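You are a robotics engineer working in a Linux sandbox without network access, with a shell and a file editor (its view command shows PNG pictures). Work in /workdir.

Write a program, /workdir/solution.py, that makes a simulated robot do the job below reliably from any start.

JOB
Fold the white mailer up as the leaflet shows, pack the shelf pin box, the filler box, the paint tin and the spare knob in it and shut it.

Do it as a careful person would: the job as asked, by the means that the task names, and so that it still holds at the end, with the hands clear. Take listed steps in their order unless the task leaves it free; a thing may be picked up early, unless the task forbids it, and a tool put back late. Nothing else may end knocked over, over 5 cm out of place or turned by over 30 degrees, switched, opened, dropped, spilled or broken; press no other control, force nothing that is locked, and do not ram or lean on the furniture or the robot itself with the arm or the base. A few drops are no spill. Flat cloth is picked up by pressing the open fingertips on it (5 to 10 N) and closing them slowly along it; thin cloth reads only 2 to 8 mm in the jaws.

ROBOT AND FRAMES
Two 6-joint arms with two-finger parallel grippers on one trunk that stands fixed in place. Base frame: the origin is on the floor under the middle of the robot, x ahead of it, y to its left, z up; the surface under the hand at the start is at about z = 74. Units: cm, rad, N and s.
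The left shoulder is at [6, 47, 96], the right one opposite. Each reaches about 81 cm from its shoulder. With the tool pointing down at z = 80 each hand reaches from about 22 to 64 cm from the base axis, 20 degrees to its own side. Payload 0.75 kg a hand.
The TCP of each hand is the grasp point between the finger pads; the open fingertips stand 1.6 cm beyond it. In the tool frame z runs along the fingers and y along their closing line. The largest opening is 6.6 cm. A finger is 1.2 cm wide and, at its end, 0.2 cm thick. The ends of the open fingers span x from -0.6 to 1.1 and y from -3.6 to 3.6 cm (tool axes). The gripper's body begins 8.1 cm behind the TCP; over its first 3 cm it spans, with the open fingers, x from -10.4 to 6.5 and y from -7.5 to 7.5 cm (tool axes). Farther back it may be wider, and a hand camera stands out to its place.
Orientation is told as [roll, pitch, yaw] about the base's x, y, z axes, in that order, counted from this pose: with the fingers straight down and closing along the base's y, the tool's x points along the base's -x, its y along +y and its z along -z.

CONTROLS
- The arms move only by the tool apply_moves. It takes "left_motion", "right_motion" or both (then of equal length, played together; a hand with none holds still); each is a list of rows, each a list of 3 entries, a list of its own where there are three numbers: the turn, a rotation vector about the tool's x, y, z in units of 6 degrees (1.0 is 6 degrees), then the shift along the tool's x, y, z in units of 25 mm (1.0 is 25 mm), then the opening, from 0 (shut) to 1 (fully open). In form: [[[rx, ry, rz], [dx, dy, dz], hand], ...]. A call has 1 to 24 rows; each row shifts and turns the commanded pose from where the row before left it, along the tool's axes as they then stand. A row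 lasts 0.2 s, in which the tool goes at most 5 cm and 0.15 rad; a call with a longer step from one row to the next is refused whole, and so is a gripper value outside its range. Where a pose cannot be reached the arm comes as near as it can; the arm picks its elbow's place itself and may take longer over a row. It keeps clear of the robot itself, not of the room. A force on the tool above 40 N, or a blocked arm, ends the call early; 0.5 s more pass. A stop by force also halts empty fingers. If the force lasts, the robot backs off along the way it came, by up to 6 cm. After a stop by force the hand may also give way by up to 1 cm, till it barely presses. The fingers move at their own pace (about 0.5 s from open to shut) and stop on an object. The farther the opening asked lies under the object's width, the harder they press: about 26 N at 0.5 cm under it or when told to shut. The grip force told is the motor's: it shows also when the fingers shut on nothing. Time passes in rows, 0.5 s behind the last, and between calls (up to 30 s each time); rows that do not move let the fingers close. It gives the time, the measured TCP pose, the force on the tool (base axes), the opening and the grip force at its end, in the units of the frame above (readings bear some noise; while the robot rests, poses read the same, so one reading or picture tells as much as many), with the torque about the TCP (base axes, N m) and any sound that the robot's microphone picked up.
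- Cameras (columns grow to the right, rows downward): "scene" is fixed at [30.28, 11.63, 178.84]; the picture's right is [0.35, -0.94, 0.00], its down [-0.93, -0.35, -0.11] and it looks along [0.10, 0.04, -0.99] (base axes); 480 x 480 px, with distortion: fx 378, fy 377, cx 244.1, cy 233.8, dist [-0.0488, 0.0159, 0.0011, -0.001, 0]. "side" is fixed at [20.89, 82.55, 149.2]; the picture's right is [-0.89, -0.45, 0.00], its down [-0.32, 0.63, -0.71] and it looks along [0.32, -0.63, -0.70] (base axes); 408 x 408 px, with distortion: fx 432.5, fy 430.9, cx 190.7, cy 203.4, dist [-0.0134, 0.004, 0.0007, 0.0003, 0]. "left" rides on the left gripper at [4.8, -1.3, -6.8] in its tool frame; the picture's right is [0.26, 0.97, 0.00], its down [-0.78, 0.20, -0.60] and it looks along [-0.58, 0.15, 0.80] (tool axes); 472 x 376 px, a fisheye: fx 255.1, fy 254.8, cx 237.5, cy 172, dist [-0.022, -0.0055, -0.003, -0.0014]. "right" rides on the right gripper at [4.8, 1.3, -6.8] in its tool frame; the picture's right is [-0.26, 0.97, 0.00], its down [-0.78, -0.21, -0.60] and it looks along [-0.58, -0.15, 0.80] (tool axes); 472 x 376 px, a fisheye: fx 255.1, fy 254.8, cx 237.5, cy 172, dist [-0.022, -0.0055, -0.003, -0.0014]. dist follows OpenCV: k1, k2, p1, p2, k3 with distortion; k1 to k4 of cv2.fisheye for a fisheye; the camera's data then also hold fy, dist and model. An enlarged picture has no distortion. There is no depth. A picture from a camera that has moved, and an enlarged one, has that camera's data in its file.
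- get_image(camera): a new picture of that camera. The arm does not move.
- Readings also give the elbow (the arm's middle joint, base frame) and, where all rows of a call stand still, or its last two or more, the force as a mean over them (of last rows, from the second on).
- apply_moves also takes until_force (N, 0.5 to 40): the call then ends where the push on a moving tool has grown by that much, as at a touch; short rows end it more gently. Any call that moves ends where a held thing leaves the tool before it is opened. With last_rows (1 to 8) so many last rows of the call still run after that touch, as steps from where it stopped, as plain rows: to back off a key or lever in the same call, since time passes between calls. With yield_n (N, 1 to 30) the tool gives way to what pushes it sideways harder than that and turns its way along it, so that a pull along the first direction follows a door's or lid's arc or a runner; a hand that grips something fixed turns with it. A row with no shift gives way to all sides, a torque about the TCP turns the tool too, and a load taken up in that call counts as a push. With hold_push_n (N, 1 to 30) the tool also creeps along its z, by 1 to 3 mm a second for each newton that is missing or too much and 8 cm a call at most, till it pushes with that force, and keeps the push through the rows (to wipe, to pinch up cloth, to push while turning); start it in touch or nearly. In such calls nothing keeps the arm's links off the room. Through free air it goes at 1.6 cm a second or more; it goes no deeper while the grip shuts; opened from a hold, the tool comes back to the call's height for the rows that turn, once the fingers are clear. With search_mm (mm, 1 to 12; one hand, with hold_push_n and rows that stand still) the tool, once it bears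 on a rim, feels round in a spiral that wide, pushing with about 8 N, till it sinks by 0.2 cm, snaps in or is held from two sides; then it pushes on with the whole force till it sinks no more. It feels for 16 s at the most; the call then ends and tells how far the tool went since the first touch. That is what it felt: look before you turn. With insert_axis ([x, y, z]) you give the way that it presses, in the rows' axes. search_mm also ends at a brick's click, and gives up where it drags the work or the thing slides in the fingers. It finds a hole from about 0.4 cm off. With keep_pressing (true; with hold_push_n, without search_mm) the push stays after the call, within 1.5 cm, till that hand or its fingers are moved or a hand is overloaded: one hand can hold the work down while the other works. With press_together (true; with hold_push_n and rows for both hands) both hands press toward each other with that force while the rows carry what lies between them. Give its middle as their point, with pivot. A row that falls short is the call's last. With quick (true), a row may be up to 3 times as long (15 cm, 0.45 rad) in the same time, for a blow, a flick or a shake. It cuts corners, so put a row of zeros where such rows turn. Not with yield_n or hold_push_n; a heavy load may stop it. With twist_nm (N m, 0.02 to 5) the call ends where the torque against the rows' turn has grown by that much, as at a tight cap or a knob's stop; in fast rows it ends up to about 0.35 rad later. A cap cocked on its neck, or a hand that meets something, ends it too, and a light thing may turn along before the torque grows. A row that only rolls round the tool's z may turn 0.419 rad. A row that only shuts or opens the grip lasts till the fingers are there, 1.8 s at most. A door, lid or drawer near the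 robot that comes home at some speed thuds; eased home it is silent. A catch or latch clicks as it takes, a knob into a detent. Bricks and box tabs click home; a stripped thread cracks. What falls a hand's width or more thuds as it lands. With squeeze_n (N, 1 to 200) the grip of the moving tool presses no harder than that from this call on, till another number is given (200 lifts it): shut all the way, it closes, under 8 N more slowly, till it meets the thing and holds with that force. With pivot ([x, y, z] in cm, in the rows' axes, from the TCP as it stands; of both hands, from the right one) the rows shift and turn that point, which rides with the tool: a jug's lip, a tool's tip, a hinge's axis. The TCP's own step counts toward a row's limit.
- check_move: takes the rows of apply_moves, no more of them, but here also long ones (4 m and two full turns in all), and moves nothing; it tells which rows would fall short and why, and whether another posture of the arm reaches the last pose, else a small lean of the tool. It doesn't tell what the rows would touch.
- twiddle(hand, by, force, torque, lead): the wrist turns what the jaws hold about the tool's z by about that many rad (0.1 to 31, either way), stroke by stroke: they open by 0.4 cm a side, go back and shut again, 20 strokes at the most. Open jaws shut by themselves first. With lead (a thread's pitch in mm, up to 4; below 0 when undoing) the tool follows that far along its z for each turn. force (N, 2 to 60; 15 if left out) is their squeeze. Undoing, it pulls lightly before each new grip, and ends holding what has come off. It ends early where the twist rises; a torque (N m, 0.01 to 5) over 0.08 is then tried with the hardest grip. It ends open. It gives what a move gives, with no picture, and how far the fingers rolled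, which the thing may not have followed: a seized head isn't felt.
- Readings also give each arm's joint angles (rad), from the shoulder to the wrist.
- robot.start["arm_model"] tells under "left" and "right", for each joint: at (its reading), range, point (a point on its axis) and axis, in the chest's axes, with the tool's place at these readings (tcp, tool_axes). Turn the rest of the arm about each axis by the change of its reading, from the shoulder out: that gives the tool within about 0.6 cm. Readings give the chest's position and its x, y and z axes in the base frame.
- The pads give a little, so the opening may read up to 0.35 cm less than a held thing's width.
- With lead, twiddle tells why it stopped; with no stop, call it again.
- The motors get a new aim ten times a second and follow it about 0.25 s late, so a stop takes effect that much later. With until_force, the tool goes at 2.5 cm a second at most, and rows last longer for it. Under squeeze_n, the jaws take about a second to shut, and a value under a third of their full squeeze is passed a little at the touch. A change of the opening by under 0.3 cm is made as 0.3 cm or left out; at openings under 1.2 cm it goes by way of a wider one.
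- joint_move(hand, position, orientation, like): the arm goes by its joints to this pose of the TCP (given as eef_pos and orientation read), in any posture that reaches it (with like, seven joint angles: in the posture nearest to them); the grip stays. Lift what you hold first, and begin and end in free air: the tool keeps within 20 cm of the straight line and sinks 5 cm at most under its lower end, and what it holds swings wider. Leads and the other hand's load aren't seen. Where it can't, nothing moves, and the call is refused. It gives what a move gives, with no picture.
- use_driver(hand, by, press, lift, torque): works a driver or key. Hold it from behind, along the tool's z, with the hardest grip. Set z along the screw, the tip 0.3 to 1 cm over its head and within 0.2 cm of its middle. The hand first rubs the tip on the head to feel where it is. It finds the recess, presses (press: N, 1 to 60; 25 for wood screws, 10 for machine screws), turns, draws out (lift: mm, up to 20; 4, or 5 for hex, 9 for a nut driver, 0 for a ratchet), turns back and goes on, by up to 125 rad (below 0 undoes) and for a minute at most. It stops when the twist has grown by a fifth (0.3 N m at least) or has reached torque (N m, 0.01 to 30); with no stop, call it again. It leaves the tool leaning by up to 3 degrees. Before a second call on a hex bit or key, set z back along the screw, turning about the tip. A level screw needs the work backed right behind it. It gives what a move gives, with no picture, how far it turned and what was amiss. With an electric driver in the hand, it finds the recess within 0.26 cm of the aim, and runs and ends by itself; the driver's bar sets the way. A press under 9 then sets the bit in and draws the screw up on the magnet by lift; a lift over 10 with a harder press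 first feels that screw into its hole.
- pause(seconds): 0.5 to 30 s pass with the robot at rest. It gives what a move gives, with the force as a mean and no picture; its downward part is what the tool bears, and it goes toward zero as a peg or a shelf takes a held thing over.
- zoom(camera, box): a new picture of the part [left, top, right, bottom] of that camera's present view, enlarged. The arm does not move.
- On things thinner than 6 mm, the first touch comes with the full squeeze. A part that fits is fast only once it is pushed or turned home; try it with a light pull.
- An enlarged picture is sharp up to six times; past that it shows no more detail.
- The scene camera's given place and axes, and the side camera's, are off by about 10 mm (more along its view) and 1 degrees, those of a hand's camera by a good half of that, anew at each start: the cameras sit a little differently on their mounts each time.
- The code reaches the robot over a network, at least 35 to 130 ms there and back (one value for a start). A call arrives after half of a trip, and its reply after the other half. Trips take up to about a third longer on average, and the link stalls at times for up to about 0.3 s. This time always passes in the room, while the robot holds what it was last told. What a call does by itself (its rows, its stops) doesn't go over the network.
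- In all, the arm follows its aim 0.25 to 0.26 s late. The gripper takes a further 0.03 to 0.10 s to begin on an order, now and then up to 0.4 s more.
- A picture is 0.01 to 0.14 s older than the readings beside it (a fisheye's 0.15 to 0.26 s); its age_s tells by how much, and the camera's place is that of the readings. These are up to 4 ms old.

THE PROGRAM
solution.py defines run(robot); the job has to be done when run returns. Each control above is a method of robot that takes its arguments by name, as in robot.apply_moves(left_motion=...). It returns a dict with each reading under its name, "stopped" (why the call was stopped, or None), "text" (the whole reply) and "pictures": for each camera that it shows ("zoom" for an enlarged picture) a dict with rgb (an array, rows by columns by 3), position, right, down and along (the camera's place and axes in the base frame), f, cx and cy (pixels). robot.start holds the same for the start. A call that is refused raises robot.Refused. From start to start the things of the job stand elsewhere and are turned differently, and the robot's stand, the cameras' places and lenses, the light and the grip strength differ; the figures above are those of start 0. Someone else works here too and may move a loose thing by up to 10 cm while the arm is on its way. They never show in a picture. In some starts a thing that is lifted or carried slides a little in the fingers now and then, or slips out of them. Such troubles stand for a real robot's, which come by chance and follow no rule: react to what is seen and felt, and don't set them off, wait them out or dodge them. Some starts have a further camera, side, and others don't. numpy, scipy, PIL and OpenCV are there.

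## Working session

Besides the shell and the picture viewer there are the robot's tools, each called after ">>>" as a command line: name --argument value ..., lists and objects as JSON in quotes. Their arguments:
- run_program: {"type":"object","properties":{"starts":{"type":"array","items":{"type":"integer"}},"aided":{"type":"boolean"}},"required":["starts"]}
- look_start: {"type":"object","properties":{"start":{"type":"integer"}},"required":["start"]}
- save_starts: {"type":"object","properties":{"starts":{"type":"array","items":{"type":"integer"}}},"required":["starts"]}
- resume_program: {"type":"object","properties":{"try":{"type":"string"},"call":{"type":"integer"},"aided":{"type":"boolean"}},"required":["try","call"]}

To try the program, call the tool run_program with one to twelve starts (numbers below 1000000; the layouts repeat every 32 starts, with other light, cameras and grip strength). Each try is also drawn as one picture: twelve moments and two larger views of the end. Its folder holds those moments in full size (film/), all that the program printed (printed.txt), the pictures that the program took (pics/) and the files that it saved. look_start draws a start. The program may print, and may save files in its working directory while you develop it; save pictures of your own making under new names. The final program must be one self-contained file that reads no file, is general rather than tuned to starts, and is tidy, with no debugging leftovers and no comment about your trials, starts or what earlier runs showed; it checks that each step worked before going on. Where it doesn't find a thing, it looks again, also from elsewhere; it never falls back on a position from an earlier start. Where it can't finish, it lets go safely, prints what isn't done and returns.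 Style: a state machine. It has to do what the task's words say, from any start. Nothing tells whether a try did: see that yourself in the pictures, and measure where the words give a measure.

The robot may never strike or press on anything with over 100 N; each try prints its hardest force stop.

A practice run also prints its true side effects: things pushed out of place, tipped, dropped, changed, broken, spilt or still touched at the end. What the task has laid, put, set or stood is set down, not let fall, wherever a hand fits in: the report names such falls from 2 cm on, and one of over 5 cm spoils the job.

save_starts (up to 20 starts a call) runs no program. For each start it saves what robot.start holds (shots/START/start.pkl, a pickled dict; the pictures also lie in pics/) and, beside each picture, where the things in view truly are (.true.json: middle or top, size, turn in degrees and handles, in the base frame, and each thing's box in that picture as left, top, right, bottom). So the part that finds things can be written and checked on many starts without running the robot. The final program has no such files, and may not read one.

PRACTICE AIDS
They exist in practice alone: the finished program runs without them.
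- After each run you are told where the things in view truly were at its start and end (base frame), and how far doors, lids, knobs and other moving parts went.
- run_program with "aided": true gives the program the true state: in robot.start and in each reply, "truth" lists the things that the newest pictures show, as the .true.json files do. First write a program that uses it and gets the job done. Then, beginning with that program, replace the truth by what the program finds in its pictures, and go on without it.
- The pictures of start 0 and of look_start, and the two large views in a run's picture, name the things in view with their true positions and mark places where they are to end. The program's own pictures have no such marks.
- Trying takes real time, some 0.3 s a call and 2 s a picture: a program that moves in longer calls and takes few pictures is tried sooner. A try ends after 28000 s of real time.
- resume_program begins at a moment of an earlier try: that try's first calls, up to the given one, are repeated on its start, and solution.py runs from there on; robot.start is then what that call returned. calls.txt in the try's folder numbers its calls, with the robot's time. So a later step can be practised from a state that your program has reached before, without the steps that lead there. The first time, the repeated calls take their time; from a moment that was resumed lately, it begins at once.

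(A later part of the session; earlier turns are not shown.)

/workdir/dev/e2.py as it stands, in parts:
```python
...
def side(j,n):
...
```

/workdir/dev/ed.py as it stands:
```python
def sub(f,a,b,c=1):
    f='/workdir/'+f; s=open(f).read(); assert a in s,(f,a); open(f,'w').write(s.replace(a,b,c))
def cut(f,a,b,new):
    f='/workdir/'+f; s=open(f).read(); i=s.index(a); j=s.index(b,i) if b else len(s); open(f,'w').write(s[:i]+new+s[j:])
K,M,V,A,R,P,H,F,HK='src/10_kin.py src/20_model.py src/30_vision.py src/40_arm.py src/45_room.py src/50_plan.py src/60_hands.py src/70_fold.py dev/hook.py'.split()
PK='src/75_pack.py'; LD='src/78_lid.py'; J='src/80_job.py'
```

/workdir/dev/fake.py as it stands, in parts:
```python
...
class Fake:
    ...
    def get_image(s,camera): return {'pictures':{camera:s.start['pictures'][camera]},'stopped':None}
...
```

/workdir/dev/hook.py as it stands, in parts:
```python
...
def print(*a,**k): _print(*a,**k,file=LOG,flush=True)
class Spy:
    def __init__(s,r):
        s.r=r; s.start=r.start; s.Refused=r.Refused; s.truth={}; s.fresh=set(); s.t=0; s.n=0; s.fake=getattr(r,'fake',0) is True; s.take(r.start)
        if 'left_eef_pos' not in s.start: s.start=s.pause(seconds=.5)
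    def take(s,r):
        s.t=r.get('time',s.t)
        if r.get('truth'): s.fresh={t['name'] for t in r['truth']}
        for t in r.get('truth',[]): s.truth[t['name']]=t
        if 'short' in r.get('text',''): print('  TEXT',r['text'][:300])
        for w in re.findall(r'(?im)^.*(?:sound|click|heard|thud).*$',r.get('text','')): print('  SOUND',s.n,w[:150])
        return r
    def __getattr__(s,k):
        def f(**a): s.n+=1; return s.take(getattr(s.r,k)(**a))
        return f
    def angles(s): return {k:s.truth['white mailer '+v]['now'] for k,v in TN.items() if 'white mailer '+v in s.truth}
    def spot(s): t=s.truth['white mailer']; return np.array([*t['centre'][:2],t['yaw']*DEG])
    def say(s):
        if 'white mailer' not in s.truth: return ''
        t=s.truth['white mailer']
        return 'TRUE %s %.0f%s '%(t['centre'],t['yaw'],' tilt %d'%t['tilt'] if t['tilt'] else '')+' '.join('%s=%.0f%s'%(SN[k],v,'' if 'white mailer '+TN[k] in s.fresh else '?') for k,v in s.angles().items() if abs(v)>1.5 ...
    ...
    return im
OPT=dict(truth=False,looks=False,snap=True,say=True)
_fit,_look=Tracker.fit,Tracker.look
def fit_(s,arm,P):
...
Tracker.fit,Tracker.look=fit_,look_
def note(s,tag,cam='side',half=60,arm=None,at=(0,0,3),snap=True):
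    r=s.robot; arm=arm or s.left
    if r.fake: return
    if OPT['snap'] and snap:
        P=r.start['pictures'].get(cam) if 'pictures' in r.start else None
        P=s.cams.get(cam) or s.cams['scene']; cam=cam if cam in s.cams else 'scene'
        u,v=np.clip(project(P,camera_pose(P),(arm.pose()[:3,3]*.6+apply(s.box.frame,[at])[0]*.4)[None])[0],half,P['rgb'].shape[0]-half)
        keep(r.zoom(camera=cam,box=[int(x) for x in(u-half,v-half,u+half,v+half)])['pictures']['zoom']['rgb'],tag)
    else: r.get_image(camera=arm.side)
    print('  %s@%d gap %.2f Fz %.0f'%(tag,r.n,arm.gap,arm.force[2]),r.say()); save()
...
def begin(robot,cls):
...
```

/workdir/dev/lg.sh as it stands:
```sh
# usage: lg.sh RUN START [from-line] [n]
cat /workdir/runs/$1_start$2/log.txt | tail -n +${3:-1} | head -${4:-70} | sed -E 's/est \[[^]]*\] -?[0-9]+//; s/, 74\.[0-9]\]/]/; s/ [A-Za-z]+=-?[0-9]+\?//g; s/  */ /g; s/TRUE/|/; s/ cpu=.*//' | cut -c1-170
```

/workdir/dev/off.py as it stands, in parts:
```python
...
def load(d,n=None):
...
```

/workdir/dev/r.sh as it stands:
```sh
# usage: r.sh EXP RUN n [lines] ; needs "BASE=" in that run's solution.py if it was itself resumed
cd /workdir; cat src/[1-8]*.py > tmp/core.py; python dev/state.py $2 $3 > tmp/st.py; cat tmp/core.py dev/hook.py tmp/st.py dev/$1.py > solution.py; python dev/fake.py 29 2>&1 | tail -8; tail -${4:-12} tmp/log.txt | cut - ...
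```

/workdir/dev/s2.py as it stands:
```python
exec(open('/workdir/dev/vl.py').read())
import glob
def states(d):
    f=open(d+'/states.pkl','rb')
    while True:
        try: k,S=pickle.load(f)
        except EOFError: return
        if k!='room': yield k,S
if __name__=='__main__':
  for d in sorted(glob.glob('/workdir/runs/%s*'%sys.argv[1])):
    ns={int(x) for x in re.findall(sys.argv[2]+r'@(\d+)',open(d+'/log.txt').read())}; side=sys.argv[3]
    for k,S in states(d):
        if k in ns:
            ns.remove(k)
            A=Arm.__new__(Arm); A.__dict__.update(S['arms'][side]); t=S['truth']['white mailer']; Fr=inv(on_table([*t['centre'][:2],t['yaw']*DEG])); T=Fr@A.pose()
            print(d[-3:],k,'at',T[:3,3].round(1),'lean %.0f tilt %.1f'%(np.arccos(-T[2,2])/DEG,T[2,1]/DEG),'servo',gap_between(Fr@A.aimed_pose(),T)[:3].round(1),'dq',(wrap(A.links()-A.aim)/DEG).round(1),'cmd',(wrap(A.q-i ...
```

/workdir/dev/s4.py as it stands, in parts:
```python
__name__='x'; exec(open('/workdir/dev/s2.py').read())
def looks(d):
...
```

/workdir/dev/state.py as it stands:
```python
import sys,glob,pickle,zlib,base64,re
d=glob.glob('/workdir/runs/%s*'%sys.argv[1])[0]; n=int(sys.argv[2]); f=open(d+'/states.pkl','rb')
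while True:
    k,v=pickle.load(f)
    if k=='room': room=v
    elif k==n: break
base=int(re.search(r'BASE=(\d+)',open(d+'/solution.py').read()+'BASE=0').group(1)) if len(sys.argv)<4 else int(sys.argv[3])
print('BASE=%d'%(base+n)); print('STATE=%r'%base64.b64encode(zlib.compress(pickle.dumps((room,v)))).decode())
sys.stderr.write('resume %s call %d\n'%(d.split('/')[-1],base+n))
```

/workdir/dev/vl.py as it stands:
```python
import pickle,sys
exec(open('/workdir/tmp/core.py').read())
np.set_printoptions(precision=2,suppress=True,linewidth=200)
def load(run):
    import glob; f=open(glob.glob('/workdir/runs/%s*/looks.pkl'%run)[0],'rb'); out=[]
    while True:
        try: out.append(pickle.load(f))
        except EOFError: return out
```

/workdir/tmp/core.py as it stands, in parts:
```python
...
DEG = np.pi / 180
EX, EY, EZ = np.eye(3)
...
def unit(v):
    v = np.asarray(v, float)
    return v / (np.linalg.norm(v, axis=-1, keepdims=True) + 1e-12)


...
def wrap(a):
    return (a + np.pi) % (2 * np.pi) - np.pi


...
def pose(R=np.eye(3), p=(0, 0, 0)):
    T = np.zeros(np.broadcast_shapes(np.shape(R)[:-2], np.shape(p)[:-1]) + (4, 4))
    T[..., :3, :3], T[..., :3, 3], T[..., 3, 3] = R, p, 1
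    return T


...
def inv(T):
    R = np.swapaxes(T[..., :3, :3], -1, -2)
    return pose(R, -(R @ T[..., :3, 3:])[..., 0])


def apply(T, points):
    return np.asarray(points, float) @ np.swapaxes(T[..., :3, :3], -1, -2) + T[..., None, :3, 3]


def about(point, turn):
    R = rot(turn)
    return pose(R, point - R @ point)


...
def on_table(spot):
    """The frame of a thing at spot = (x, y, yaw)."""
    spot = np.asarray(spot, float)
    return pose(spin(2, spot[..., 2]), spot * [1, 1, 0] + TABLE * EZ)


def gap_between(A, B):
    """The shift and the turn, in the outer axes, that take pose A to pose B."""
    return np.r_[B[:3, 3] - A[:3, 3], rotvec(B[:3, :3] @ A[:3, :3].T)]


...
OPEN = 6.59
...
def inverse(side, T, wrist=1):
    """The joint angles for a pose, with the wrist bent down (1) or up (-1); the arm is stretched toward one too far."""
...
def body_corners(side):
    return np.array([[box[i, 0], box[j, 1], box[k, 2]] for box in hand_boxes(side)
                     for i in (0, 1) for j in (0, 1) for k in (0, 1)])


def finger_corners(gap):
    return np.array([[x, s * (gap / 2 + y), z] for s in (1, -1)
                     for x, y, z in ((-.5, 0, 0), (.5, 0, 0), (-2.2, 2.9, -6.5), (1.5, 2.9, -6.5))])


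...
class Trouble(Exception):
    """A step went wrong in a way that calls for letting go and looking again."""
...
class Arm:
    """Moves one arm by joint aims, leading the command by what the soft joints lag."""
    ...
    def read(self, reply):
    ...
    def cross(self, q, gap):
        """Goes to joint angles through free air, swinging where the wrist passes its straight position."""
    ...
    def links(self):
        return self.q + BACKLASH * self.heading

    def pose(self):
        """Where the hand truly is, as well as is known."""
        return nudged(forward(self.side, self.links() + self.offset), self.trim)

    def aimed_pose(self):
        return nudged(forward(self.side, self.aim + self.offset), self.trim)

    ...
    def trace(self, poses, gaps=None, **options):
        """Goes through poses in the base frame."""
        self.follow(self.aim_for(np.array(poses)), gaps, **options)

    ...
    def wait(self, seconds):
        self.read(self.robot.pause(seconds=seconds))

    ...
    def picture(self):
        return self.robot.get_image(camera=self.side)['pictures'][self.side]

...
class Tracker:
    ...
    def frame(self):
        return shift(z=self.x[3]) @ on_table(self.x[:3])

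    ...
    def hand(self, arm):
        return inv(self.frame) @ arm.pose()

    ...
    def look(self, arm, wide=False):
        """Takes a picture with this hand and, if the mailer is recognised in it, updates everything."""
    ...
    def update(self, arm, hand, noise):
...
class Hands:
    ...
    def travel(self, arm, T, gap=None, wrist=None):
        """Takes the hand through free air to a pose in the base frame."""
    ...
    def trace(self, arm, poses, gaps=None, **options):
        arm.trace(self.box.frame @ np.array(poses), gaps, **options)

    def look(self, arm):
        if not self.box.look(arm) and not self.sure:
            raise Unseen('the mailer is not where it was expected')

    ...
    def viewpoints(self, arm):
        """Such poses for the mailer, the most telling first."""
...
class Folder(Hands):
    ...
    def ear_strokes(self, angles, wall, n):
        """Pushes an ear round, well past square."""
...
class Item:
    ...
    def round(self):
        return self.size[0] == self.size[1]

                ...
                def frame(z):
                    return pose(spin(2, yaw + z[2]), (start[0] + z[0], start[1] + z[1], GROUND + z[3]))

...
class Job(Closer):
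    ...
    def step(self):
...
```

View /workdir/tmp/pk.png

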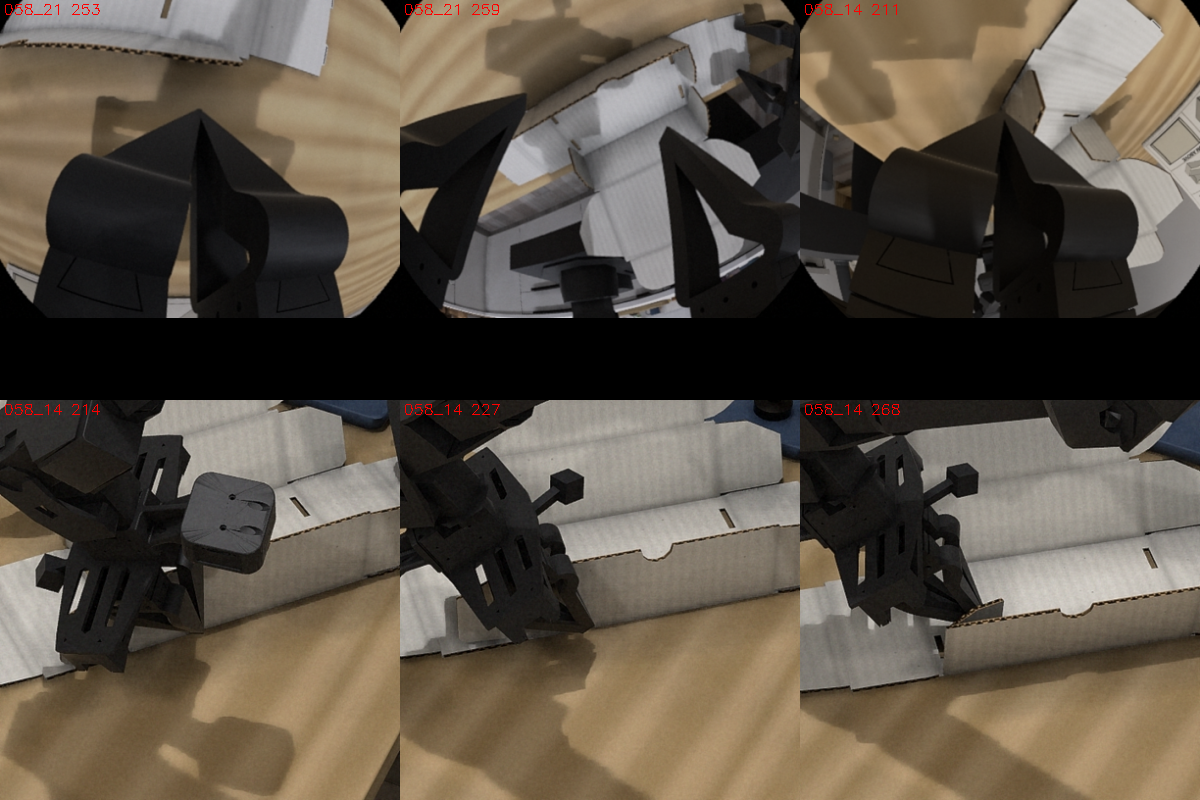

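```bash
cd /workdir && python - <<'E'
exec(open('/workdir/dev/ed.py').read())
sub(HK,"        s.t=r.get('time',s.t)\n","        s.t=r.get('time',s.t)\n        if 'right_torque' in r: s.last=r\n")
sub(HK,"def note(s,tag","""def rt(j,tag,side='right'):
    r=j.robot; a=j.arms[side]; a.read({**r.last,'text':''}); T=j.box.hand(a)
    print('  ',tag,side[0],'at',T[:3,3].round(2),'tilt %.1f'%(T[2,1]/DEG),'cmd',(wrap(a.q-inverse(side,a.command,a.wrist))/DEG).round(1),'F',a.force.round(),'M',j.box.frame[:3,:3].T@r.last[side+'_torque'])
def note(s,tag""")
E
cat > dev/x1.py <<'E'
def run(robot):
    j=begin(robot,Job); OPT['looks']=True
    j.left.wait(.5); rt(j,'before'); j.box.look(j.right); rt(j,'looked')
    s=j.ear_strokes(j.box.angles,'front','R')[0]
    for k in range(9):
        j.trace(j.left,s.poses[k:k+1],0,speed=1.5); j.note('k%d'%k,snap=k in(2,3,4,6)); rt(j,'','left'); rt(j,'')
E
sh dev/r.sh x1 058_start21 253 4
```

```text
FAKE ok 10 calls 2.1999999999999997
    l at [11.7  -4.64  3.57] tilt -0.7 cmd [ 0.  0. -0.  0.  0.  0.] F [-0. -0.  1.] M [-0.02 -0.01 -0.02]
    r at [-19.88  -0.12  -0.66] tilt -0.6 cmd [ 0.  0.  0. -0.  0. -0.] F [ 0.  0. -1.] M [ 0.04 -0.03  0.03]
    l at [11.4  -4.17  3.66] tilt -0.8 cmd [ 0.  0. -0.  0.  0.  0.] F [-0. -0.  1.] M [-0.02 -0.01 -0.02]
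    r at [-19.88  -0.12  -0.66] tilt -0.6 cmd [ 0.  0.  0. -0.  0. -0.] F [ 0.  0. -1.] M [ 0.04 -0.03  0.03]resume 058_start21 call 253
```

>>> resume_program --try "058_start21" --call 253 --aided true

```text
start 21: the program ran to its end; ended at 526 s after 22 calls; force stops 0; side effects: spares right front ear is still touched; spares left inner is still touched; picture: runs/059_start21/film.png
truly, at the start (base frame, cm): white mailer middle [44.6, 22.9, 74.1], turned -69.0 degrees; shelf pin box middle [42.1, -17.6, 75.4], turned 28.0 degrees; white mailer inside top [45.0, 23.0, 74.3], turned -69.0 degrees; filler box middle [49.4, -15.2, 75.3], turned 111.0 degrees; paint tin middle [46.0, -26.4, 75.5], turned 24.0 degrees; spare knob middle [53.0, -23.7, 75.5], turned 24.0 degrees; shallow blue tray middle [47.4, -20.5, 74.7], turned 24.0 degrees; white mailer front wall middle [36.8, 20.0, 74.1], turned to 0.0 degrees (shut 90.0, open 0.0); white mailer right front ear middle [40.8, 9.8, 74.1], turned to -0.0 degrees (shut 90.0, open 0.0); white mailer left front ear middle [33.1, 30.2, 74.1], turned to -0.0 degrees (shut 90.0, open 0.0); white mailer right outer wall middle [48.7, 11.9, 74.1], turned to -0.0 degrees (shut 90.0, open 0.0); white mailer right wall top middle [49.9, 8.8, 74.1], turned to 0.0 degrees (shut 90.0, open 0.0); white mailer right inner wall middle [51.0, 5.9, 74.1], turned to 0.0 degrees (shut 90.0, open 0.0); white mailer left outer wall middle [40.4, 33.9, 74.1], turned to -0.0 degrees (shut 90.0, open 0.0); white mailer back wall middle [52.4, 25.8, 74.1], turned to -0.0 degrees (shut 90.0, open 0.0); white mailer left wall top middle [39.3, 36.9, 74.1], turned to 0.0 degrees (shut 90.0, open 0.0)
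truly, at the end (base frame, cm): white mailer middle [36.6, 22.2, 74.2], turned 83.0 degrees; shelf pin box middle [42.1, -17.6, 75.4], turned 28.0 degrees; white mailer inside top [36.2, 22.2, 74.3], turned 83.0 degrees; filler box middle [49.4, -15.2, 75.3], turned 111.0 degrees; paint tin middle [46.0, -26.4, 75.5], turned 24.0 degrees; spare knob middle [53.0, -23.7, 75.5], turned 24.0 degrees; white mailer right front ear middle [43.0, 32.3, 77.0], turned to 12.0 degrees (shut 90.0, open 0.0); white mailer left inner wall middle [34.4, 4.1, 74.1], turned to 0.3 degrees (shut 90.0, open 0.0); white mailer left wall top middle [34.8, 7.3, 74.1], turned to -0.2 degrees (shut 90.0, open 0.0); white mailer left outer wall middle [35.2, 10.5, 74.2], turned to 0.2 degrees (shut 90.0, open 0.0); white mailer right outer wall middle [38.0, 33.8, 74.2], turned to 0.1 degrees (shut 90.0, open 0.0); white mailer right wall top middle [38.4, 37.1, 74.2], turned to -0.0 degrees (shut 90.0, open 0.0); white mailer left back ear middle [29.1, 12.1, 76.8], turned to 4.3 degrees (shut 90.0, open 0.0); white mailer right inner wall middle [38.8, 40.2, 74.2], turned to 0.0 degrees (shut 90.0, open 0.0); white mailer left front ear middle [38.9, 13.3, 77.1], turned to 88.9 degrees (shut 90.0, open 0.0); white mailer right back ear middle [33.4, 31.0, 77.6], turned to 92.1 degrees (shut 90.0, open 0.0)
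truly, parts that move: white mailer front wall turns from 90 (shut) to 0 (open) degrees: 0 at the start, 0 to 140 on the way, 72 at the end; white mailer right front ear turns from 90 (shut) to 0 (open) degrees: -0 at the start, -10.1 to 14.1 on the way, 12 at the end; white mailer left front ear turns from 90 (shut) to 0 (open) degrees: -0 at the start, -8.4 to 152.5 on the way, 88.9 at the end; white mailer right outer wall turns from 90 (shut) to 0 (open) degrees: -0 at the start, -0.4 to 0.4 on the way, 0.1 at the end; white mailer right wall top turns from 90 (shut) to 0 (open) degrees: 0 at the start, -0.2 to 0 on the way, -0 at the end; white mailer right inner wall turns from 90 (shut) to 0 (open) degrees: 0 at the start, 0 to 0.3 on the way, 0 at the end; white mailer left outer wall turns from 90 (shut) to 0 (open) degrees: -0 at the start, -0.1 to 5 on the way, 0.2 at the end; white mailer back wall turns from 90 (shut) to 0 (open) degrees: -0 at the start, -0.4 to 139.1 on the way, 68.7 at the end
```

```bash
cd /workdir; sh dev/lg.sh 059 21
```

```text
restored | [37.7, 21.7] 80 F=72 feL=89 beL=4
 before r at [-18.9 -0.11 1.39] tilt -0.4 cmd [ 0.1 -1.8 -0.5 1. 0.4 0.5] F [-4. -7. 23.] M [0.82 0.14 0.05]
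 look4r 0.57/128 beL=83~1 | [37.7, 21.7] 80 F=72 feL=89 beL=4
 looked r at [-18.28 0.36 0.62] tilt -0.4 cmd [ 0.1 -1.8 -0.5 1. 0.4 0.5] F [-4. -7. 23.] M [0.82 0.14 0.05]
 k0@6 gap 0.00 Fz 1 | [37.7, 21.7] 80 F=72 feL=89 beL=4
 l at [12.18 -9.33 4.91] tilt 0.1 cmd [ 0.1 0.3 1.2 -0.1 -0.4 0.4] F [-12. 4. 1.] M [-0.09 0.07 -0.09]
 r at [-18.28 0.36 0.62] tilt -0.4 cmd [ 0.1 -1.8 -0.5 1. 0.4 0.5] F [-5. -9. 22.] M [0.76 0.13 0.03]
 k1@8 gap 0.00 Fz 2 | [37.7, 21.7] 80 F=72 feL=89 beL=4
 l at [11.89 -7.96 1.29] tilt 0.5 cmd [ 0.2 0.4 -0.2 0.3 0.4 -0.6] F [ 2. -1. 2.] M [ 0.04 -0.11 0.12]
 r at [-18.28 0.36 0.62] tilt -0.4 cmd [ 0.1 -1.8 -0.5 1. 0.4 0.5] F [-4. -8. 22.] M [0.8 0.12 0.07]
 k2@10 gap 0.00 Fz -5 | [37.7, 21.7] 80 F=72 feL=89 beL=4
 l at [11.93 -7.06 1.36] tilt 0.1 cmd [ 0.3 2.1 -0.2 0.1 0.3 0.2] F [12. -3. -5.] M [ 0.05 -0. -0.12]
 r at [-18.28 0.36 0.62] tilt -0.4 cmd [ 0.1 -1.8 -0.5 1. 0.4 0.5] F [-4. -8. 22.] M [0.77 0.14 0.05]
 k3@12 gap 0.00 Fz -5 | [37.7, 21.7] 80 feL=89 beL=4 feR=2 beR=92
 l at [12.27 -6.51 1.57] tilt 0.2 cmd [-0. 2. -0.1 0.2 0.1 0.5] F [12. -4. -5.] M [-0.01 0.01 -0.11]
 r at [-18.28 0.36 0.62] tilt -0.4 cmd [ 0.1 -1.8 -0.5 1. 0.4 0.5] F [-4. -8. 23.] M [0.77 0.11 0.03]
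 k4@14 gap 0.00 Fz -5 | [37.7, 21.7] 80 feL=89 beL=4 feR=7 beR=92
 l at [12.22 -5.87 1.78] tilt 0.3 cmd [-0.2 2. -0.2 0.4 0.1 0.4] F [12. -3. -5.] M [ 0.1 -0.05 -0.1 ]
 r at [-18.28 0.36 0.62] tilt -0.4 cmd [ 0.1 -1.8 -0.5 1. 0.4 0.5] F [-5. -8. 22.] M [0.74 0.15 0.09]
 k5@16 gap 0.00 Fz -6 | [37.6, 21.8] 80 feL=89 beL=4 feR=14 beR=92
 l at [12.3 -5.19 2.03] tilt 0.5 cmd [-0.1 1.8 0. 0.5 -0.1 0.1] F [12. -4. -6.] M [ 0.07 -0.03 -0.14]
 r at [-18.27 0.35 0.62] tilt -0.4 cmd [ 0.1 -1.7 -0.6 1. 0.4 0.5] F [-5. -6. 21.] M [0.75 0.13 0.12]
 k6@18 gap 0.00 Fz -5 | [37.3, 21.9] 81 feL=89 beL=4 feR=14 beR=92
 l at [12.2 -4.72 2.17] tilt 0.2 cmd [ 0.1 1.9 -0.3 0.4 0.2 0.5] F [11. -3. -5.] M [ 0.04 0.02 -0.13]
 r at [-18.26 0.36 0.62] tilt -0.4 cmd [ 0.1 -1.8 -0.5 1.1 0.3 0.3] F [-4. -7. 22.] M [0.73 0.19 0.11]
 k7@20 gap 0.00 Fz -4 | [36.9, 22.1] 82 feL=89 beL=4 feR=13 beR=92
 l at [11.9 -4.19 2.25] tilt 0.3 cmd [-0. 1.8 -0.1 0.5 -0.2 0.3] F [12. -3. -4.] M [ 0.05 -0.02 -0.11]
 r at [-18.24 0.36 0.62] tilt -0.4 cmd [ 0.1 -1.7 -0.6 1.1 0.3 0.4] F [-4. -7. 21.] M [0.75 0.16 0.05]
 k8@22 gap 0.00 Fz -4 | [36.6, 22.2] 83 feL=89 beL=4 feR=12 beR=92
 l at [11.7 -3.73 2.42] tilt 0.1 cmd [ 0.2 1.7 0. 0.4 -0.3 0.5] F [12. -3. -4.] M [ 0.01 0.04 -0.16]
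 r at [-18.23 0.36 0.62] tilt -0.4 cmd [ 0.1 -1.7 -0.6 1.1 0.3 0.4] F [-4. -7. 22.] M [0.76 0.13 0.13]
```

```bash
cd /workdir && cat > dev/x1.py <<'E'
def run(robot):
    j=begin(robot,Job); a=j.right; r=j.robot
    a.wait(.5); rt(j,'before'); j.box.look(a); rt(j,'looked')
    T=a.aimed_pose(); axis=unit(np.cross(T[:3,1],EZ))
    for d in (1,2,3,4,5,3,2,1,0,-1,-2,-3,-4,-2,-1,0,1,2):
        a.trace([about(T[:3,3],axis*d*DEG)@T]*2); rt(j,'rock %d'%d)
    s=j.ear_strokes(j.box.angles,'front','R')[0]
    for k in range(0,12,3):
        j.trace(j.left,s.poses[k:k+3],0,speed=1.5); j.note('k%d'%k,snap=False)
    a=j.left
    for k in range(3):
        V=j.viewpoints(a); j.travel(a,V[k*3],OPEN,1); P=a.picture(); A=a.reading; t=r.t; a.wait(.5); Q=a.picture(); B=a.reading; a.wait(1)
        f=cv2.calcOpticalFlowFarneback(*[cv2.cvtColor(p['rgb'],cv2.COLOR_RGB2GRAY) for p in(P,Q)],None,.5,4,31,3,5,1.2,0)
        print('settle',gap_between(A,B)/[1,1,1,DEG,DEG,DEG],gap_between(B,a.reading)[:3],'age',P.get('age_s'),Q.get('age_s'),'cam',np.subtract(Q['position'],P['position']),'flow',np.percentile(np.linalg.norm(f,axis=-1),90))
    print(r.r.get_image(camera='left').keys())
E
sh dev/r.sh x1 058_start21 253 2
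```

```text
FAKE ok 32 calls 14.59999999999998
settle [0. 0. 0. 0. 0. 0.] [0. 0. 0.] age 0.226 0.226 cam [0. 0. 0.] flow 7.192172e-05
dict_keys(['pictures', 'stopped'])resume 058_start21 call 253
```

>>> resume_program --try "058_start21" --call 253 --aided true

```text
start 21: the program ran to its end; ended at 554 s after 46 calls; force stops 0; side effects: spares left inner is still touched; picture: runs/060_start21/film.png
truly, at the start (base frame, cm): white mailer middle [44.6, 22.9, 74.1], turned -69.0 degrees; shelf pin box middle [42.1, -17.6, 75.4], turned 28.0 degrees; white mailer inside top [45.0, 23.0, 74.3], turned -69.0 degrees; filler box middle [49.4, -15.2, 75.3], turned 111.0 degrees; paint tin middle [46.0, -26.4, 75.5], turned 24.0 degrees; spare knob middle [53.0, -23.7, 75.5], turned 24.0 degrees; shallow blue tray middle [47.4, -20.5, 74.7], turned 24.0 degrees; white mailer front wall middle [36.8, 20.0, 74.1], turned to 0.0 degrees (shut 90.0, open 0.0); white mailer right front ear middle [40.8, 9.8, 74.1], turned to -0.0 degrees (shut 90.0, open 0.0); white mailer left front ear middle [33.1, 30.2, 74.1], turned to -0.0 degrees (shut 90.0, open 0.0); white mailer right outer wall middle [48.7, 11.9, 74.1], turned to -0.0 degrees (shut 90.0, open 0.0); white mailer right wall top middle [49.9, 8.8, 74.1], turned to 0.0 degrees (shut 90.0, open 0.0); white mailer right inner wall middle [51.0, 5.9, 74.1], turned to 0.0 degrees (shut 90.0, open 0.0); white mailer left outer wall middle [40.4, 33.9, 74.1], turned to -0.0 degrees (shut 90.0, open 0.0); white mailer back wall middle [52.4, 25.8, 74.1], turned to -0.0 degrees (shut 90.0, open 0.0); white mailer left wall top middle [39.3, 36.9, 74.1], turned to 0.0 degrees (shut 90.0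, open 0.0)
truly, at the end (base frame, cm): white mailer middle [37.7, 21.8, 74.2], turned 80.0 degrees; shelf pin box middle [42.1, -17.6, 75.4], turned 28.0 degrees; white mailer inside top [37.3, 21.9, 74.3], turned 80.0 degrees; filler box middle [49.4, -15.2, 75.3], turned 111.0 degrees; paint tin middle [46.0, -26.4, 75.5], turned 24.0 degrees; spare knob middle [53.0, -23.7, 75.5], turned 24.0 degrees; white mailer left inner wall middle [34.5, 4.0, 74.1], turned to 0.2 degrees (shut 90.0, open 0.0); white mailer left wall top middle [35.0, 7.1, 74.1], turned to -0.0 degrees (shut 90.0, open 0.0); white mailer left outer wall middle [35.6, 10.3, 74.2], turned to -0.3 degrees (shut 90.0, open 0.0); white mailer left back ear middle [29.6, 12.3, 76.8], turned to 4.3 degrees (shut 90.0, open 0.0); white mailer left front ear middle [40.5, 12.7, 77.7], turned to 88.8 degrees (shut 90.0, open 0.0); white mailer right front ear middle [43.6, 30.0, 77.6], turned to 75.9 degrees (shut 90.0, open 0.0); white mailer front wall middle [44.1, 20.7, 76.8], turned to 66.1 degrees (shut 90.0, open 0.0); white mailer left lid wing middle [26.6, 13.9, 84.5], turned to 1.1 degrees (shut 90.0, open 0.0); white mailer right back ear middle [35.0, 30.9, 77.6], turned to 92.0 degrees (shut 90.0, open 0.0); white mailer right outer wall middle [39.7, 33.4, 74.2], turned to 0.4 degrees (shut 90.0, open 0.0)
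truly, parts that move: white mailer front wall turns from 90 (shut) to 0 (open) degrees: 0 at the start, 0 to 72 on the way, 66.1 at the end; white mailer right front ear turns from 90 (shut) to 0 (open) degrees: -0 at the start, -0 to 78 on the way, 75.9 at the end; white mailer left front ear turns from 90 (shut) to 0 (open) degrees: -0 at the start, -0 to 88.9 on the way, 88.8 at the end; white mailer right outer wall turns from 90 (shut) to 0 (open) degrees: -0 at the start, -0 to 0.4 on the way, 0.4 at the end; white mailer right wall top turns from 90 (shut) to 0 (open) degrees: 0 at the start, 0 to 0 on the way, -0 at the end; white mailer right inner wall turns from 90 (shut) to 0 (open) degrees: 0 at the start, 0 to 0 on the way, 0 at the end; white mailer left outer wall turns from 90 (shut) to 0 (open) degrees: -0 at the start, -0.3 to 0.1 on the way, -0.3 at the end; white mailer back wall turns from 90 (shut) to 0 (open) degrees: -0 at the start, -0 to -0 on the way, -0 at the end
```

```bash
cd /workdir; sh dev/lg.sh 060 21
```

```text
restored | [37.7, 21.7] 80 F=72 feL=89 beL=4
 before r at [-18.89 -0.1 1.36] tilt -0.3 cmd [ 0.1 -1.7 -0.6 1. 0.4 0.4] F [-6. -8. 22.] M [0.8 0.13 0.05]
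 look4r 0.58/128 beL=83~1 | [37.7, 21.7] 80 F=72 feL=89 beL=4
 looked r at [-18.28 0.37 0.62] tilt -0.4 cmd [ 0.1 -1.7 -0.6 1. 0.4 0.4] F [-6. -8. 22.] M [0.8 0.13 0.05]
 rock 1 r at [-18.19 0.31 0.61] tilt -0.1 cmd [ 0.3 -1.7 -0.3 0.5 -0.3 0.8] F [-6. -8. 22.] M [-0.28 0.13 -0.44]
 rock 2 r at [-18.22 0.3 0.61] tilt 0.2 cmd [ 0.5 -1.8 -0.3 -0.1 -0.2 0.6] F [-7. -9. 21.] M [-0.51 0.07 -0.38]
 rock 3 r at [-18.25 0.28 0.64] tilt 0.7 cmd [ 0.6 -1.9 -0.3 -0.3 -0.2 0.4] F [ -8. -10. 22.] M [-0.72 0.12 -0.32]
 rock 4 r at [-18.25 0.28 0.69] tilt 1.6 cmd [ 0.6 -2. -0. -0.1 -0.5 0.3] F [ -9. -11. 23.] M [-0.75 0.13 -0.26]
 rock 5 r at [-18.25 0.26 0.76] tilt 2.6 cmd [ 0.6 -2.1 -0.1 0.2 -0.2 -0.1] F [ -9. -12. 25.] M [-0.75 0.1 -0.23]
 rock 3 r at [-18.26 0.15 0.69] tilt 0.7 cmd [-0.2 -0.3 -1. 0.2 -0.1 -0.8] F [ 4. 6. 10.] M [-0.36 0.1 0.07]
 rock 2 r at [-18.26 0.15 0.66] tilt 0.1 cmd [-0.3 -0.3 -0.8 0.6 -0.3 -1. ] F [ 4. 5. 13.] M [0.12 0.08 0.35]
 rock 1 r at [-18.34 0.13 0.67] tilt -0.2 cmd [-0.5 -0.4 -0.7 0.7 -0.3 0.1] F [ 4. 4. 12.] M [0.5 0.06 0.14]
 rock 0 r at [-18.35 0.13 0.71] tilt -1.0 cmd [-0.5 -0.3 -1.1 0.5 0.3 0.1] F [ 3. 3. 14.] M [0.57 0.13 0.05]
 rock -1 r at [-18.35 0.13 0.74] tilt -1.9 cmd [-0.6 -0.4 -0.9 0.7 -0. -0.1] F [ 3. 3. 13.] M [0.51 0.11 0.06]
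 rock -2 r at [-18.36 0.12 0.79] tilt -2.9 cmd [-0.6 -0.4 -1.1 0.2 0.3 0.2] F [ 4. 4. 14.] M [0.54 0.16 0.03]
 rock -3 r at [-18.37 0.13 0.82] tilt -3.7 cmd [-0.7 -0.6 -0.6 0.6 -0.3 0. ] F [ 4. 4. 14.] M [0.55 0.16 0.2 ]
 rock -4 r at [-18.37 0.12 0.87] tilt -4.6 cmd [-0.7 -0.6 -0.9 0.5 0. -0.2] F [ 3. 2. 15.] M [0.58 0.2 0.17]
 rock -2 r at [-18.34 0.27 0.75] tilt -2.6 cmd [ 0. -1.9 -0.3 0.7 0.2 -0. ] F [ -7. -13. 26.] M [0.7 0.16 0.17]
 rock -1 r at [-18.33 0.27 0.72] tilt -2.0 cmd [ 0.2 -2. -0. 0.3 -0.2 0.4] F [ -6. -10. 24.] M [0.67 0.12 0.17]
 rock 0 r at [-18.3 0.31 0.66] tilt -1.0 cmd [ 0.2 -1.8 -0.3 0.4 0. 0.6] F [ -7. -10. 24.] M [0.66 0.08 0.13]
 rock 1 r at [-18.29 0.3 0.62] tilt -0.2 cmd [ 0.3 -1.7 -0.5 0.1 0.3 1.1] F [-7. -9. 23.] M [ 0.23 0.13 -0.12]
 rock 2 r at [-18.3 0.28 0.62] tilt 0.2 cmd [ 0.5 -1.9 -0.1 -0.1 -0.3 0.8] F [ -9. -13. 24.] M [-0.66 0.16 -0.4 ]
 k0@24 gap 0.00 Fz -5 | [37.6, 21.8] 80 F=72 feL=89 beL=4
 k3@26 gap 0.00 Fz -5 | [37.6, 21.8] 80 feL=89 beL=4 feR=12 beR=92
 k6@28 gap 0.00 Fz -5 | [37.5, 21.8] 80 feL=89 beL=4 feR=36 beR=92
 k9@30 gap 0.00 Fz -5 | [37.5, 21.8] 80 feL=89 beL=4 feR=69 beR=92
settle [-0.02 -0.02 0.03 -0.06 0.17 0.08] [0. 0. 0.] age 0.208 0.199 cam [0. 0. 0.01] flow 6.7331915
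settle [ 0.06 -0.01 0.01 0.15 0.17 -0.06] [0. 0. 0.] age 0.211 0.203 cam [ 0.06 -0.01 0. ] flow 2.4625847
settle [-0.01 0.02 0.04 -0.06 0.12 -0.15] [0. 0. 0.] age 0.186 0.201 cam [0. 0.01 0.04] flow 3.6766949
dict_keys(['stopped', 'text', 'taken', 'truth', 'pictures'])
```

```bash
cd /workdir && export OMP_NUM_THREADS=1; grep -E "^ *(8[2-9]|9[0-9]) " runs/058_start14/calls.txt | tr '\n' ';' | tr -s ' '; echo; cat > dev/s5.py <<'E'
__name__='x'; exec(open('/workdir/dev/s2.py').read())
a,b=map(int,sys.argv[2:4]); side=(sys.argv+['left'])[4]; last=None
for k,S in states('/workdir/runs/'+sys.argv[1].replace('_','_start')):
    if a<=k<=b and k!=last:
        last=k; A=Arm.__new__(Arm); A.__dict__.update(S['arms'][side]); t=S['truth']['white mailer']; Fr=inv(on_table([*t['centre'][:2],t['yaw']*DEG])); T=Fr@A.pose()
        print(k,'at',T[:3,3].round(1),'servo',gap_between(Fr@A.aimed_pose(),T)[:3].round(1),'q',A.q.round(2),'dq',(wrap(A.links()-A.aim)/DEG).round(1),'low %.1f'%apply(T,np.vstack([body_corners(side),finger_corners(A.gap)]))[:,2].min(),A.force.round())
E
python dev/s5.py 058_14 81 101;  python dev/s5.py 058_21 103 123; sh dev/lg.sh 058 21 1 400 | grep -E "pinched@1[01]"; cat runs/058_start14/printed.txt | head
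```

```text
82 139.4 s apply_moves;83 139.4 s get_image;84 141.4 s apply_moves;85 144.6 s apply_moves;86 144.7 s zoom;87 145.8 s apply_moves;88 147.5 s joint_move;89 149.1 s apply_moves;90 152.2 s apply_moves;91 152.3 s get_image;92 156.5 s apply_moves;93 160.8 s joint_move;94 160.9 s zoom;95 162.1 s apply_moves;96 166.3 s joint_move;97 167.7 s apply_moves;98 173.3 s apply_moves;99 173.3 s get_image;
81 at [-12.4   8.8   4.7] servo [ 0.  -0.1 -0.4] q [ 0.06  0.86  1.23 -0.49  1.48  0.7 ] dq [ 0.   0.6 -0.1  0.   0.   0.4] low 2.9 [ 0.  0. -5.]
83 at [-11.9  -9.6   5. ] servo [ 0.1  0.1 -0.2] q [ 0.55  0.43  2.28 -0.9   1.05  1.6 ] dq [-0.3  0.7 -0.6  0.1  0.3 -0.4] low 2.9 [ 4.  2. -5.]
86 at [-12.1  -9.7   2.4] servo [ 0.1 -0.2  0.1] q [ 0.47  0.48  2.36 -1.06  0.93  1.72] dq [ 0.1 -0.6  0.6  0.2 -0.2  0. ] low 2.2 [-0.  1.  2.]
91 at [-13.8  -8.    8.5] servo [ 0.6  0.2 -2.8] q [ 0.15  0.26  2.07 -0.3   1.08  2.14] dq [ -9.1   4.7  -4.2  13.5  -1.7 -15.1] low 8.0 [-2.  0. -4.]
94 at [-15.7 -10.1   7. ] servo [0. 0. 0.] q [ 0.52  0.22  2.42  2.12 -0.83 -1.53] dq [0. 0. 0. 0. 0. 0.] low 5.5 [-6. -3.  1.]
99 at [-10.7  -1.5   6.4] servo [ 0.  -0.1 -0.1] q [ 0.35  0.57  2.22 -1.3   1.16 -1.35] dq [ 0.  -0.2  0.   0.6 -0.3 -0.3] low 3.8 [-5. -1.  3.]
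103 at [-8.1  7.8  5.9] servo [ 0.3 -0.3 -0.4] q [-0.82  0.73  1.43  0.66  1.31 -0.62] dq [-0.2  0.3  0.1 -0.8 -0.2  0.3] low 4.0 [-0.  2. -5.]
106 at [-11.9  10.    4.9] servo [-0.2 -0.  -0.1] q [-0.25  0.97  1.04 -0.47  1.64  0.39] dq [ 0.2 -0.5  0.9  0.1 -0.8  0.4] low 3.0 [-12.   3.   2.]
109 at [-11.2   9.3   2.8] servo [0.6 0.1 0.6] q [-0.3   0.99  1.11 -0.53  1.56  0.42] dq [-0.4 -0.3 -0.3 -1.   0.6  0.3] low 2.6 [12. -2.  0.]
111 at [-12.3   8.2   2.8] servo [0. 0. 0.] q [-0.27  0.59  1.85 -0.8   0.83  1.12] dq [0. 0. 0. 0. 0. 0.] low 2.6 [-4.  1.  1.]
120 at [-14.6   2.8  11.8] servo [-0.2 -0.  -0.1] q [-0.09  0.19  2.37 -1.47  0.78 -1.97] dq [ 0.2  0.2 -0.2  0.2 -0.   0.7] low 9.3 [ 6. -2. -4.]
123 at [-11.4  10.5   5.1] servo [ 0.2 -0.   0.1] q [-0.36  1.03  0.91 -0.39  1.78  0.48] dq [-0.2 -0.4  0.6 -0.2 -0.4 -0.9] low 3.3 [-15.   6.   3.]
 pinched@109 gap 0.25 Fz 0 | [33.6, 15.2] -110 F=82 feL=3 beL=40
```

```bash
cd /workdir && grep -h "TEXT" runs/*/log.txt runs/*/printed.txt 2>/dev/null | cut -c1-330 | head -5; grep -h -i -E "stopped in|fell short|could not" runs/*/log.txt runs/*/printed.txt | cut -c1-250 | sed -E 's/[0-9]+/N/g' | sort | uniq -c | sort -rn | head; python -c "
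import pickle;print(pickle.load(open('shots/0/start.pkl','rb'))['text'][:900])"
```

```text
      9 STOP stopped in row N (left hand): the force on the tool passed its limit at N N (the readings are from after the stop); the commanded pose is now the measured one
      3 STOP stopped in row N (left hand): the held thing left the tool; the commanded pose is now the measured one
      3 <run_path>.Trouble: stopped in row N (left hand): the force on the tool passed its limit at N N (the readings are from after the stop); the commanded pose is now the measured one
      2 TROUBLE stopped in row N (left hand): the force on the tool passed its limit at N N (the readings are from after the stop); the commanded pose is now the measured one
      1 Trouble while standing the front and back walls up: stopped in row N (left hand): the held thing left the tool; the commanded pose is now the measured one
      1 <run_path>.Trouble: stopped in row N (left hand): the held thing left the tool; the commanded pose is now the measured one
      1 <run_path>.Trouble: stopped in row N (left hand): the arm was blocked (hand on something outside); the commanded pose is now the measured one
      1 <run_path>.Slipped: stopped in row N (left hand): the held thing left the tool; the commanded pose is now the measured one
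time: 0.0
left_eef_pos: [44.84, 24.76, 97.28]
left_orientation: [0.01, 0.021, 0.0]
left_wrist_force: [0.1, 0.0, -1.0]
left_torque: [-0.02, 0.01, 0.03]
left_opening: 6.59
left_grasp_force: 0.0
left_joint angles: [0.52, 0.342, 0.0, 1.398, 0.002, 1.426, 0.518]
left_elbow: [19.6, 39.21, 122.3]
right_eef_pos: [28.01, -6.84, 106.66]
right_orientation: [-0.02, 0.012, 0.007]
right_wrist_force: [0.9, -0.9, -0.2]
right_torque: [0.05, -0.01, 0.02]
right_opening: 6.59
right_grasp_force: 0.1
right_joint angles: [1.068, 0.382, 0.0, 1.021, 0.002, 1.763, 1.061]
right_elbow: [14.01, -32.4, 121.6]
chest position: [0.01, -0.01, 95.98]
chest axes: [[1.0, 0.0, 0.0], [0.0, 1.0, 0.0], [0.0, 0.0, 1.0]]
```

```bash
cd /workdir && python - <<'E'
exec(open('/workdir/dev/ed.py').read())
sub(HK,"        if 'short' in r.get('text',''): print('  TEXT',r['text'][:300])\n","""        for w in r.get('text','').splitlines() if 'left_torque' in r and not s.fake else ():
            if w.strip() and not re.match(r'time:|left_|right_|chest|heard|.*\\.png',w): print('  TEXT',s.n,w[:260])
        if OPT.get('calls') and 'left_torque' in r: print('  call',s.n,r['time'],r['left_joint angles'],r['left_wrist_force'])
""")
sub(HK,"OPT=dict(truth=False,looks=False,snap=True,say=True)\n","")
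sub(HK,"class Spy:","OPT=dict(truth=False,looks=False,snap=True,say=True)\nclass Spy:")
E
cat > dev/x1.py <<'E'
def run(robot):
    j=begin(robot,Job); OPT['calls']=True; j.upset=Trouble('x'); print(j.left.aim,j.left.bias)
    j.step(); print(j.left.aim,j.left.bias)
E
sh dev/r.sh x1 058_start14 86 2
```

```text
FAKE ok 14 calls 16.599999999999973
  call 16 16.599999999999973 [0.47574708997506476, 0.43432489847117073, 0.0, 2.373533717179632, -1.0491507892653473, 0.9446781954410032, 1.7116883115202866] [-0.5, -0.1, 1.1]
[ 0.26  0.39  1.99 -0.59  1.34  1.06] [-0.01 -0.02  0.   -0.    0.    0.  ]resume 058_start14 call 86
```

>>> resume_program --try "058_start14" --call 86 --aided true

```text
start 14: the program ran to its end; ended at 191 s after 26 calls; force stops 1, the hardest at 48 N; side effects: none; picture: runs/061_start14/film.png
truly, at the start (base frame, cm): white mailer middle [44.6, 30.2, 74.1], turned -60.0 degrees; shelf pin box middle [51.1, -9.5, 75.4], turned -177.0 degrees; white mailer inside top [44.9, 30.4, 74.3], turned -60.0 degrees; filler box middle [43.4, -8.5, 75.3], turned -94.0 degrees; paint tin middle [51.3, 0.1, 75.5], turned 179.0 degrees; spare knob middle [43.8, 0.7, 75.5], turned 179.0 degrees; white mailer left outer wall middle [38.6, 40.4, 74.1], turned to -0.0 degrees (shut 90.0, open 0.0); white mailer left back ear middle [46.1, 43.7, 74.1], turned to 0.0 degrees (shut 90.0, open 0.0); shallow blue tray middle [47.5, -4.6, 74.7], turned 179.0 degrees; white mailer left wall top middle [37.0, 43.2, 74.1], turned to 0.0 degrees (shut 90.0, open 0.0); white mailer back wall middle [51.7, 34.4, 74.1], turned to -0.0 degrees (shut 90.0, open 0.0); white mailer left inner wall middle [35.4, 45.9, 74.1], turned to 0.0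 degrees (shut 90.0, open 0.0); white mailer left front ear middle [32.0, 35.5, 74.1], turned to -0.0 degrees (shut 90.0, open 0.0); white mailer left lid wing middle [53.9, 47.0, 74.1], turned to 0.0 degrees (shut 90.0, open 0.0); white mailer front wall middle [37.4, 26.1, 74.1], turned to 0.0 degrees (shut 90.0, open 0.0); white mailer lid middle [58.8, 38.5, 74.1], turned to -0.0 degrees (shut 90.0, open 0.0)
truly, at the end (base frame, cm): white mailer middle [36.6, 28.7, 74.2], turned -121.0 degrees; shelf pin box middle [51.1, -9.5, 75.4], turned -177.0 degrees; white mailer inside top [37.0, 28.5, 74.3], turned -121.0 degrees; filler box middle [43.4, -8.5, 75.3], turned -94.0 degrees; paint tin middle [51.3, 0.1, 75.5], turned 179.0 degrees; spare knob middle [43.8, 0.7, 75.5], turned 179.0 degrees; white mailer left front ear middle [35.8, 41.6, 76.4], turned to 23.0 degrees (shut 90.0, open 0.0); white mailer left outer wall middle [42.6, 38.9, 74.2], turned to 0.7 degrees (shut 90.0, open 0.0); white mailer left wall top middle [44.3, 41.6, 74.2], turned to 0.5 degrees (shut 90.0, open 0.0); white mailer front wall middle [29.9, 32.7, 75.7], turned to 32.3 degrees (shut 90.0, open 0.0); white mailer left inner wall middle [45.9, 44.4, 74.3], turned to 0.4 degrees (shut 90.0, open 0.0); white mailer left back ear middle [49.0, 33.7, 75.2], turned to 27.5 degrees (shut 90.0, open 0.0); white mailer back wall middle [43.8, 24.5, 74.2], turned to -0.0 degrees (shut 90.0, open 0.0); white mailer right front ear middle [24.5, 23.3, 75.6], turned to 0.4 degrees (shut 90.0, open 0.0); white mailer left lid wing middle [55.8, 28.8, 74.2], turned to 0.6 degrees (shut 90.0, open 0.0); white mailer right outer wall middle [30.7, 18.6, 74.2], turned to 0.0 degrees (shut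 90.0, open 0.0)
truly, parts that move: white mailer left outer wall turns from 90 (shut) to 0 (open) degrees: -0 at the start, -0 to 0.8 on the way, 0.7 at the end; white mailer left back ear turns from 90 (shut) to 0 (open) degrees: 0 at the start, 0 to 54.2 on the way, 27.5 at the end; white mailer left wall top turns from 90 (shut) to 0 (open) degrees: 0 at the start, 0 to 0.5 on the way, 0.5 at the end; white mailer back wall turns from 90 (shut) to 0 (open) degrees: -0 at the start, -0.1 to 0.1 on the way, -0 at the end; white mailer left inner wall turns from 90 (shut) to 0 (open) degrees: 0 at the start, 0 to 0.4 on the way, 0.4 at the end; white mailer left front ear turns from 90 (shut) to 0 (open) degrees: -0 at the start, -0 to 46 on the way, 23 at the end; white mailer left lid wing turns from 90 (shut) to 0 (open) degrees: 0 at the start, 0 to 0.6 on the way, 0.6 at the end; white mailer front wall turns from 90 (shut) to 0 (open) degrees: 0 at the start, 0 to 62.7 on the way, 32.3 at the end
```

```bash
cd /workdir; sh dev/lg.sh 061 14 1 30
```

```text
 TEXT 0 3.38 times; it has an f, cx and cy of its own
restored | [37.9, 29.7] -118 feL=23 beL=28
[ 0.47 0.49 2.34 -1.06 0.94 1.71] [-0.01 0.01 -0. 0. 0. -0.01]
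STATE stand_walls t=145 n=2
 TEXT 3 left joints allow a turn about the tool's z of: [1.222, -4.712]
 call 3 146.0 [-0.475, 0.483, 0.0, 2.363, 1.063, 0.929, -1.74] [3.1, 2.5, -0.6]
 TEXT 4 stops so far: 1, the hardest at 48 N
 TEXT 4 stopped (left hand): the force on the tool passed its limit at 48 N (the readings are from after the stop); the commanded pose is now the measured one
 call 4 147.8 [-0.394, 0.367, 0.0, 2.396, 0.654, 0.716, -1.428] [-4.0, -1.6, 4.4]
 TEXT 5 left joints allow a turn about the tool's z of: [2.094, -3.84]
 TEXT 5 stops so far: 1, the hardest at 48 N
 call 5 149.6 [-0.297, 0.089, 0.0, 2.374, 0.059, 0.874, -0.902] [-0.3, 0.0, -5.0]
 TEXT 6 left joints allow a turn about the tool's z of: [1.571, -4.363]
 TEXT 6 stops so far: 1, the hardest at 48 N
 call 6 151.8 [0.003, 0.098, 0.0, 2.382, 0.213, 0.78, -1.337] [1.4, 1.3, 3.4]
 TEXT 7 stops so far: 1, the hardest at 48 N
 call 7 152.6 [0.003, 0.084, 0.0, 2.382, 0.208, 0.813, -1.33] [1.6, -0.5, -4.7]
 TEXT 8 left joints allow a turn about the tool's z of: [2.967, -2.967]
 TEXT 8 stops so far: 1, the hardest at 48 N
 call 8 155.5 [-0.005, -0.314, 0.0, 1.915, -0.045, 1.3, 0.051] [1.2, -0.3, -5.0]
 survey
 TEXT 10 right joints allow a turn about the tool's z of: [2.967, -2.967]
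 TEXT 10 stops so far: 1, the hardest at 48 N
 call 10 156.8 [-0.005, -0.314, 0.0, 1.913, -0.051, 1.302, 0.056] [0.2, -0.2, -3.6]
 TEXT 11 left joints allow a turn about the tool's z of: [1.222, -4.712]
 TEXT 11 stops so far: 1, the hardest at 48 N
 call 11 160.2 [-0.185, -0.202, 0.0, 2.522, 0.616, 0.836, -1.71] [1.3, -0.2, 4.0]
 look12l 0.79/200 | [37.9, 29.7] -118 feL=23 beL=28
 stroke front ear L {'F': 41, 'feL': 31} w1 m0.32
 TEXT 13 left joints allow a turn about the tool's z of: [1.396, -4.712]
```

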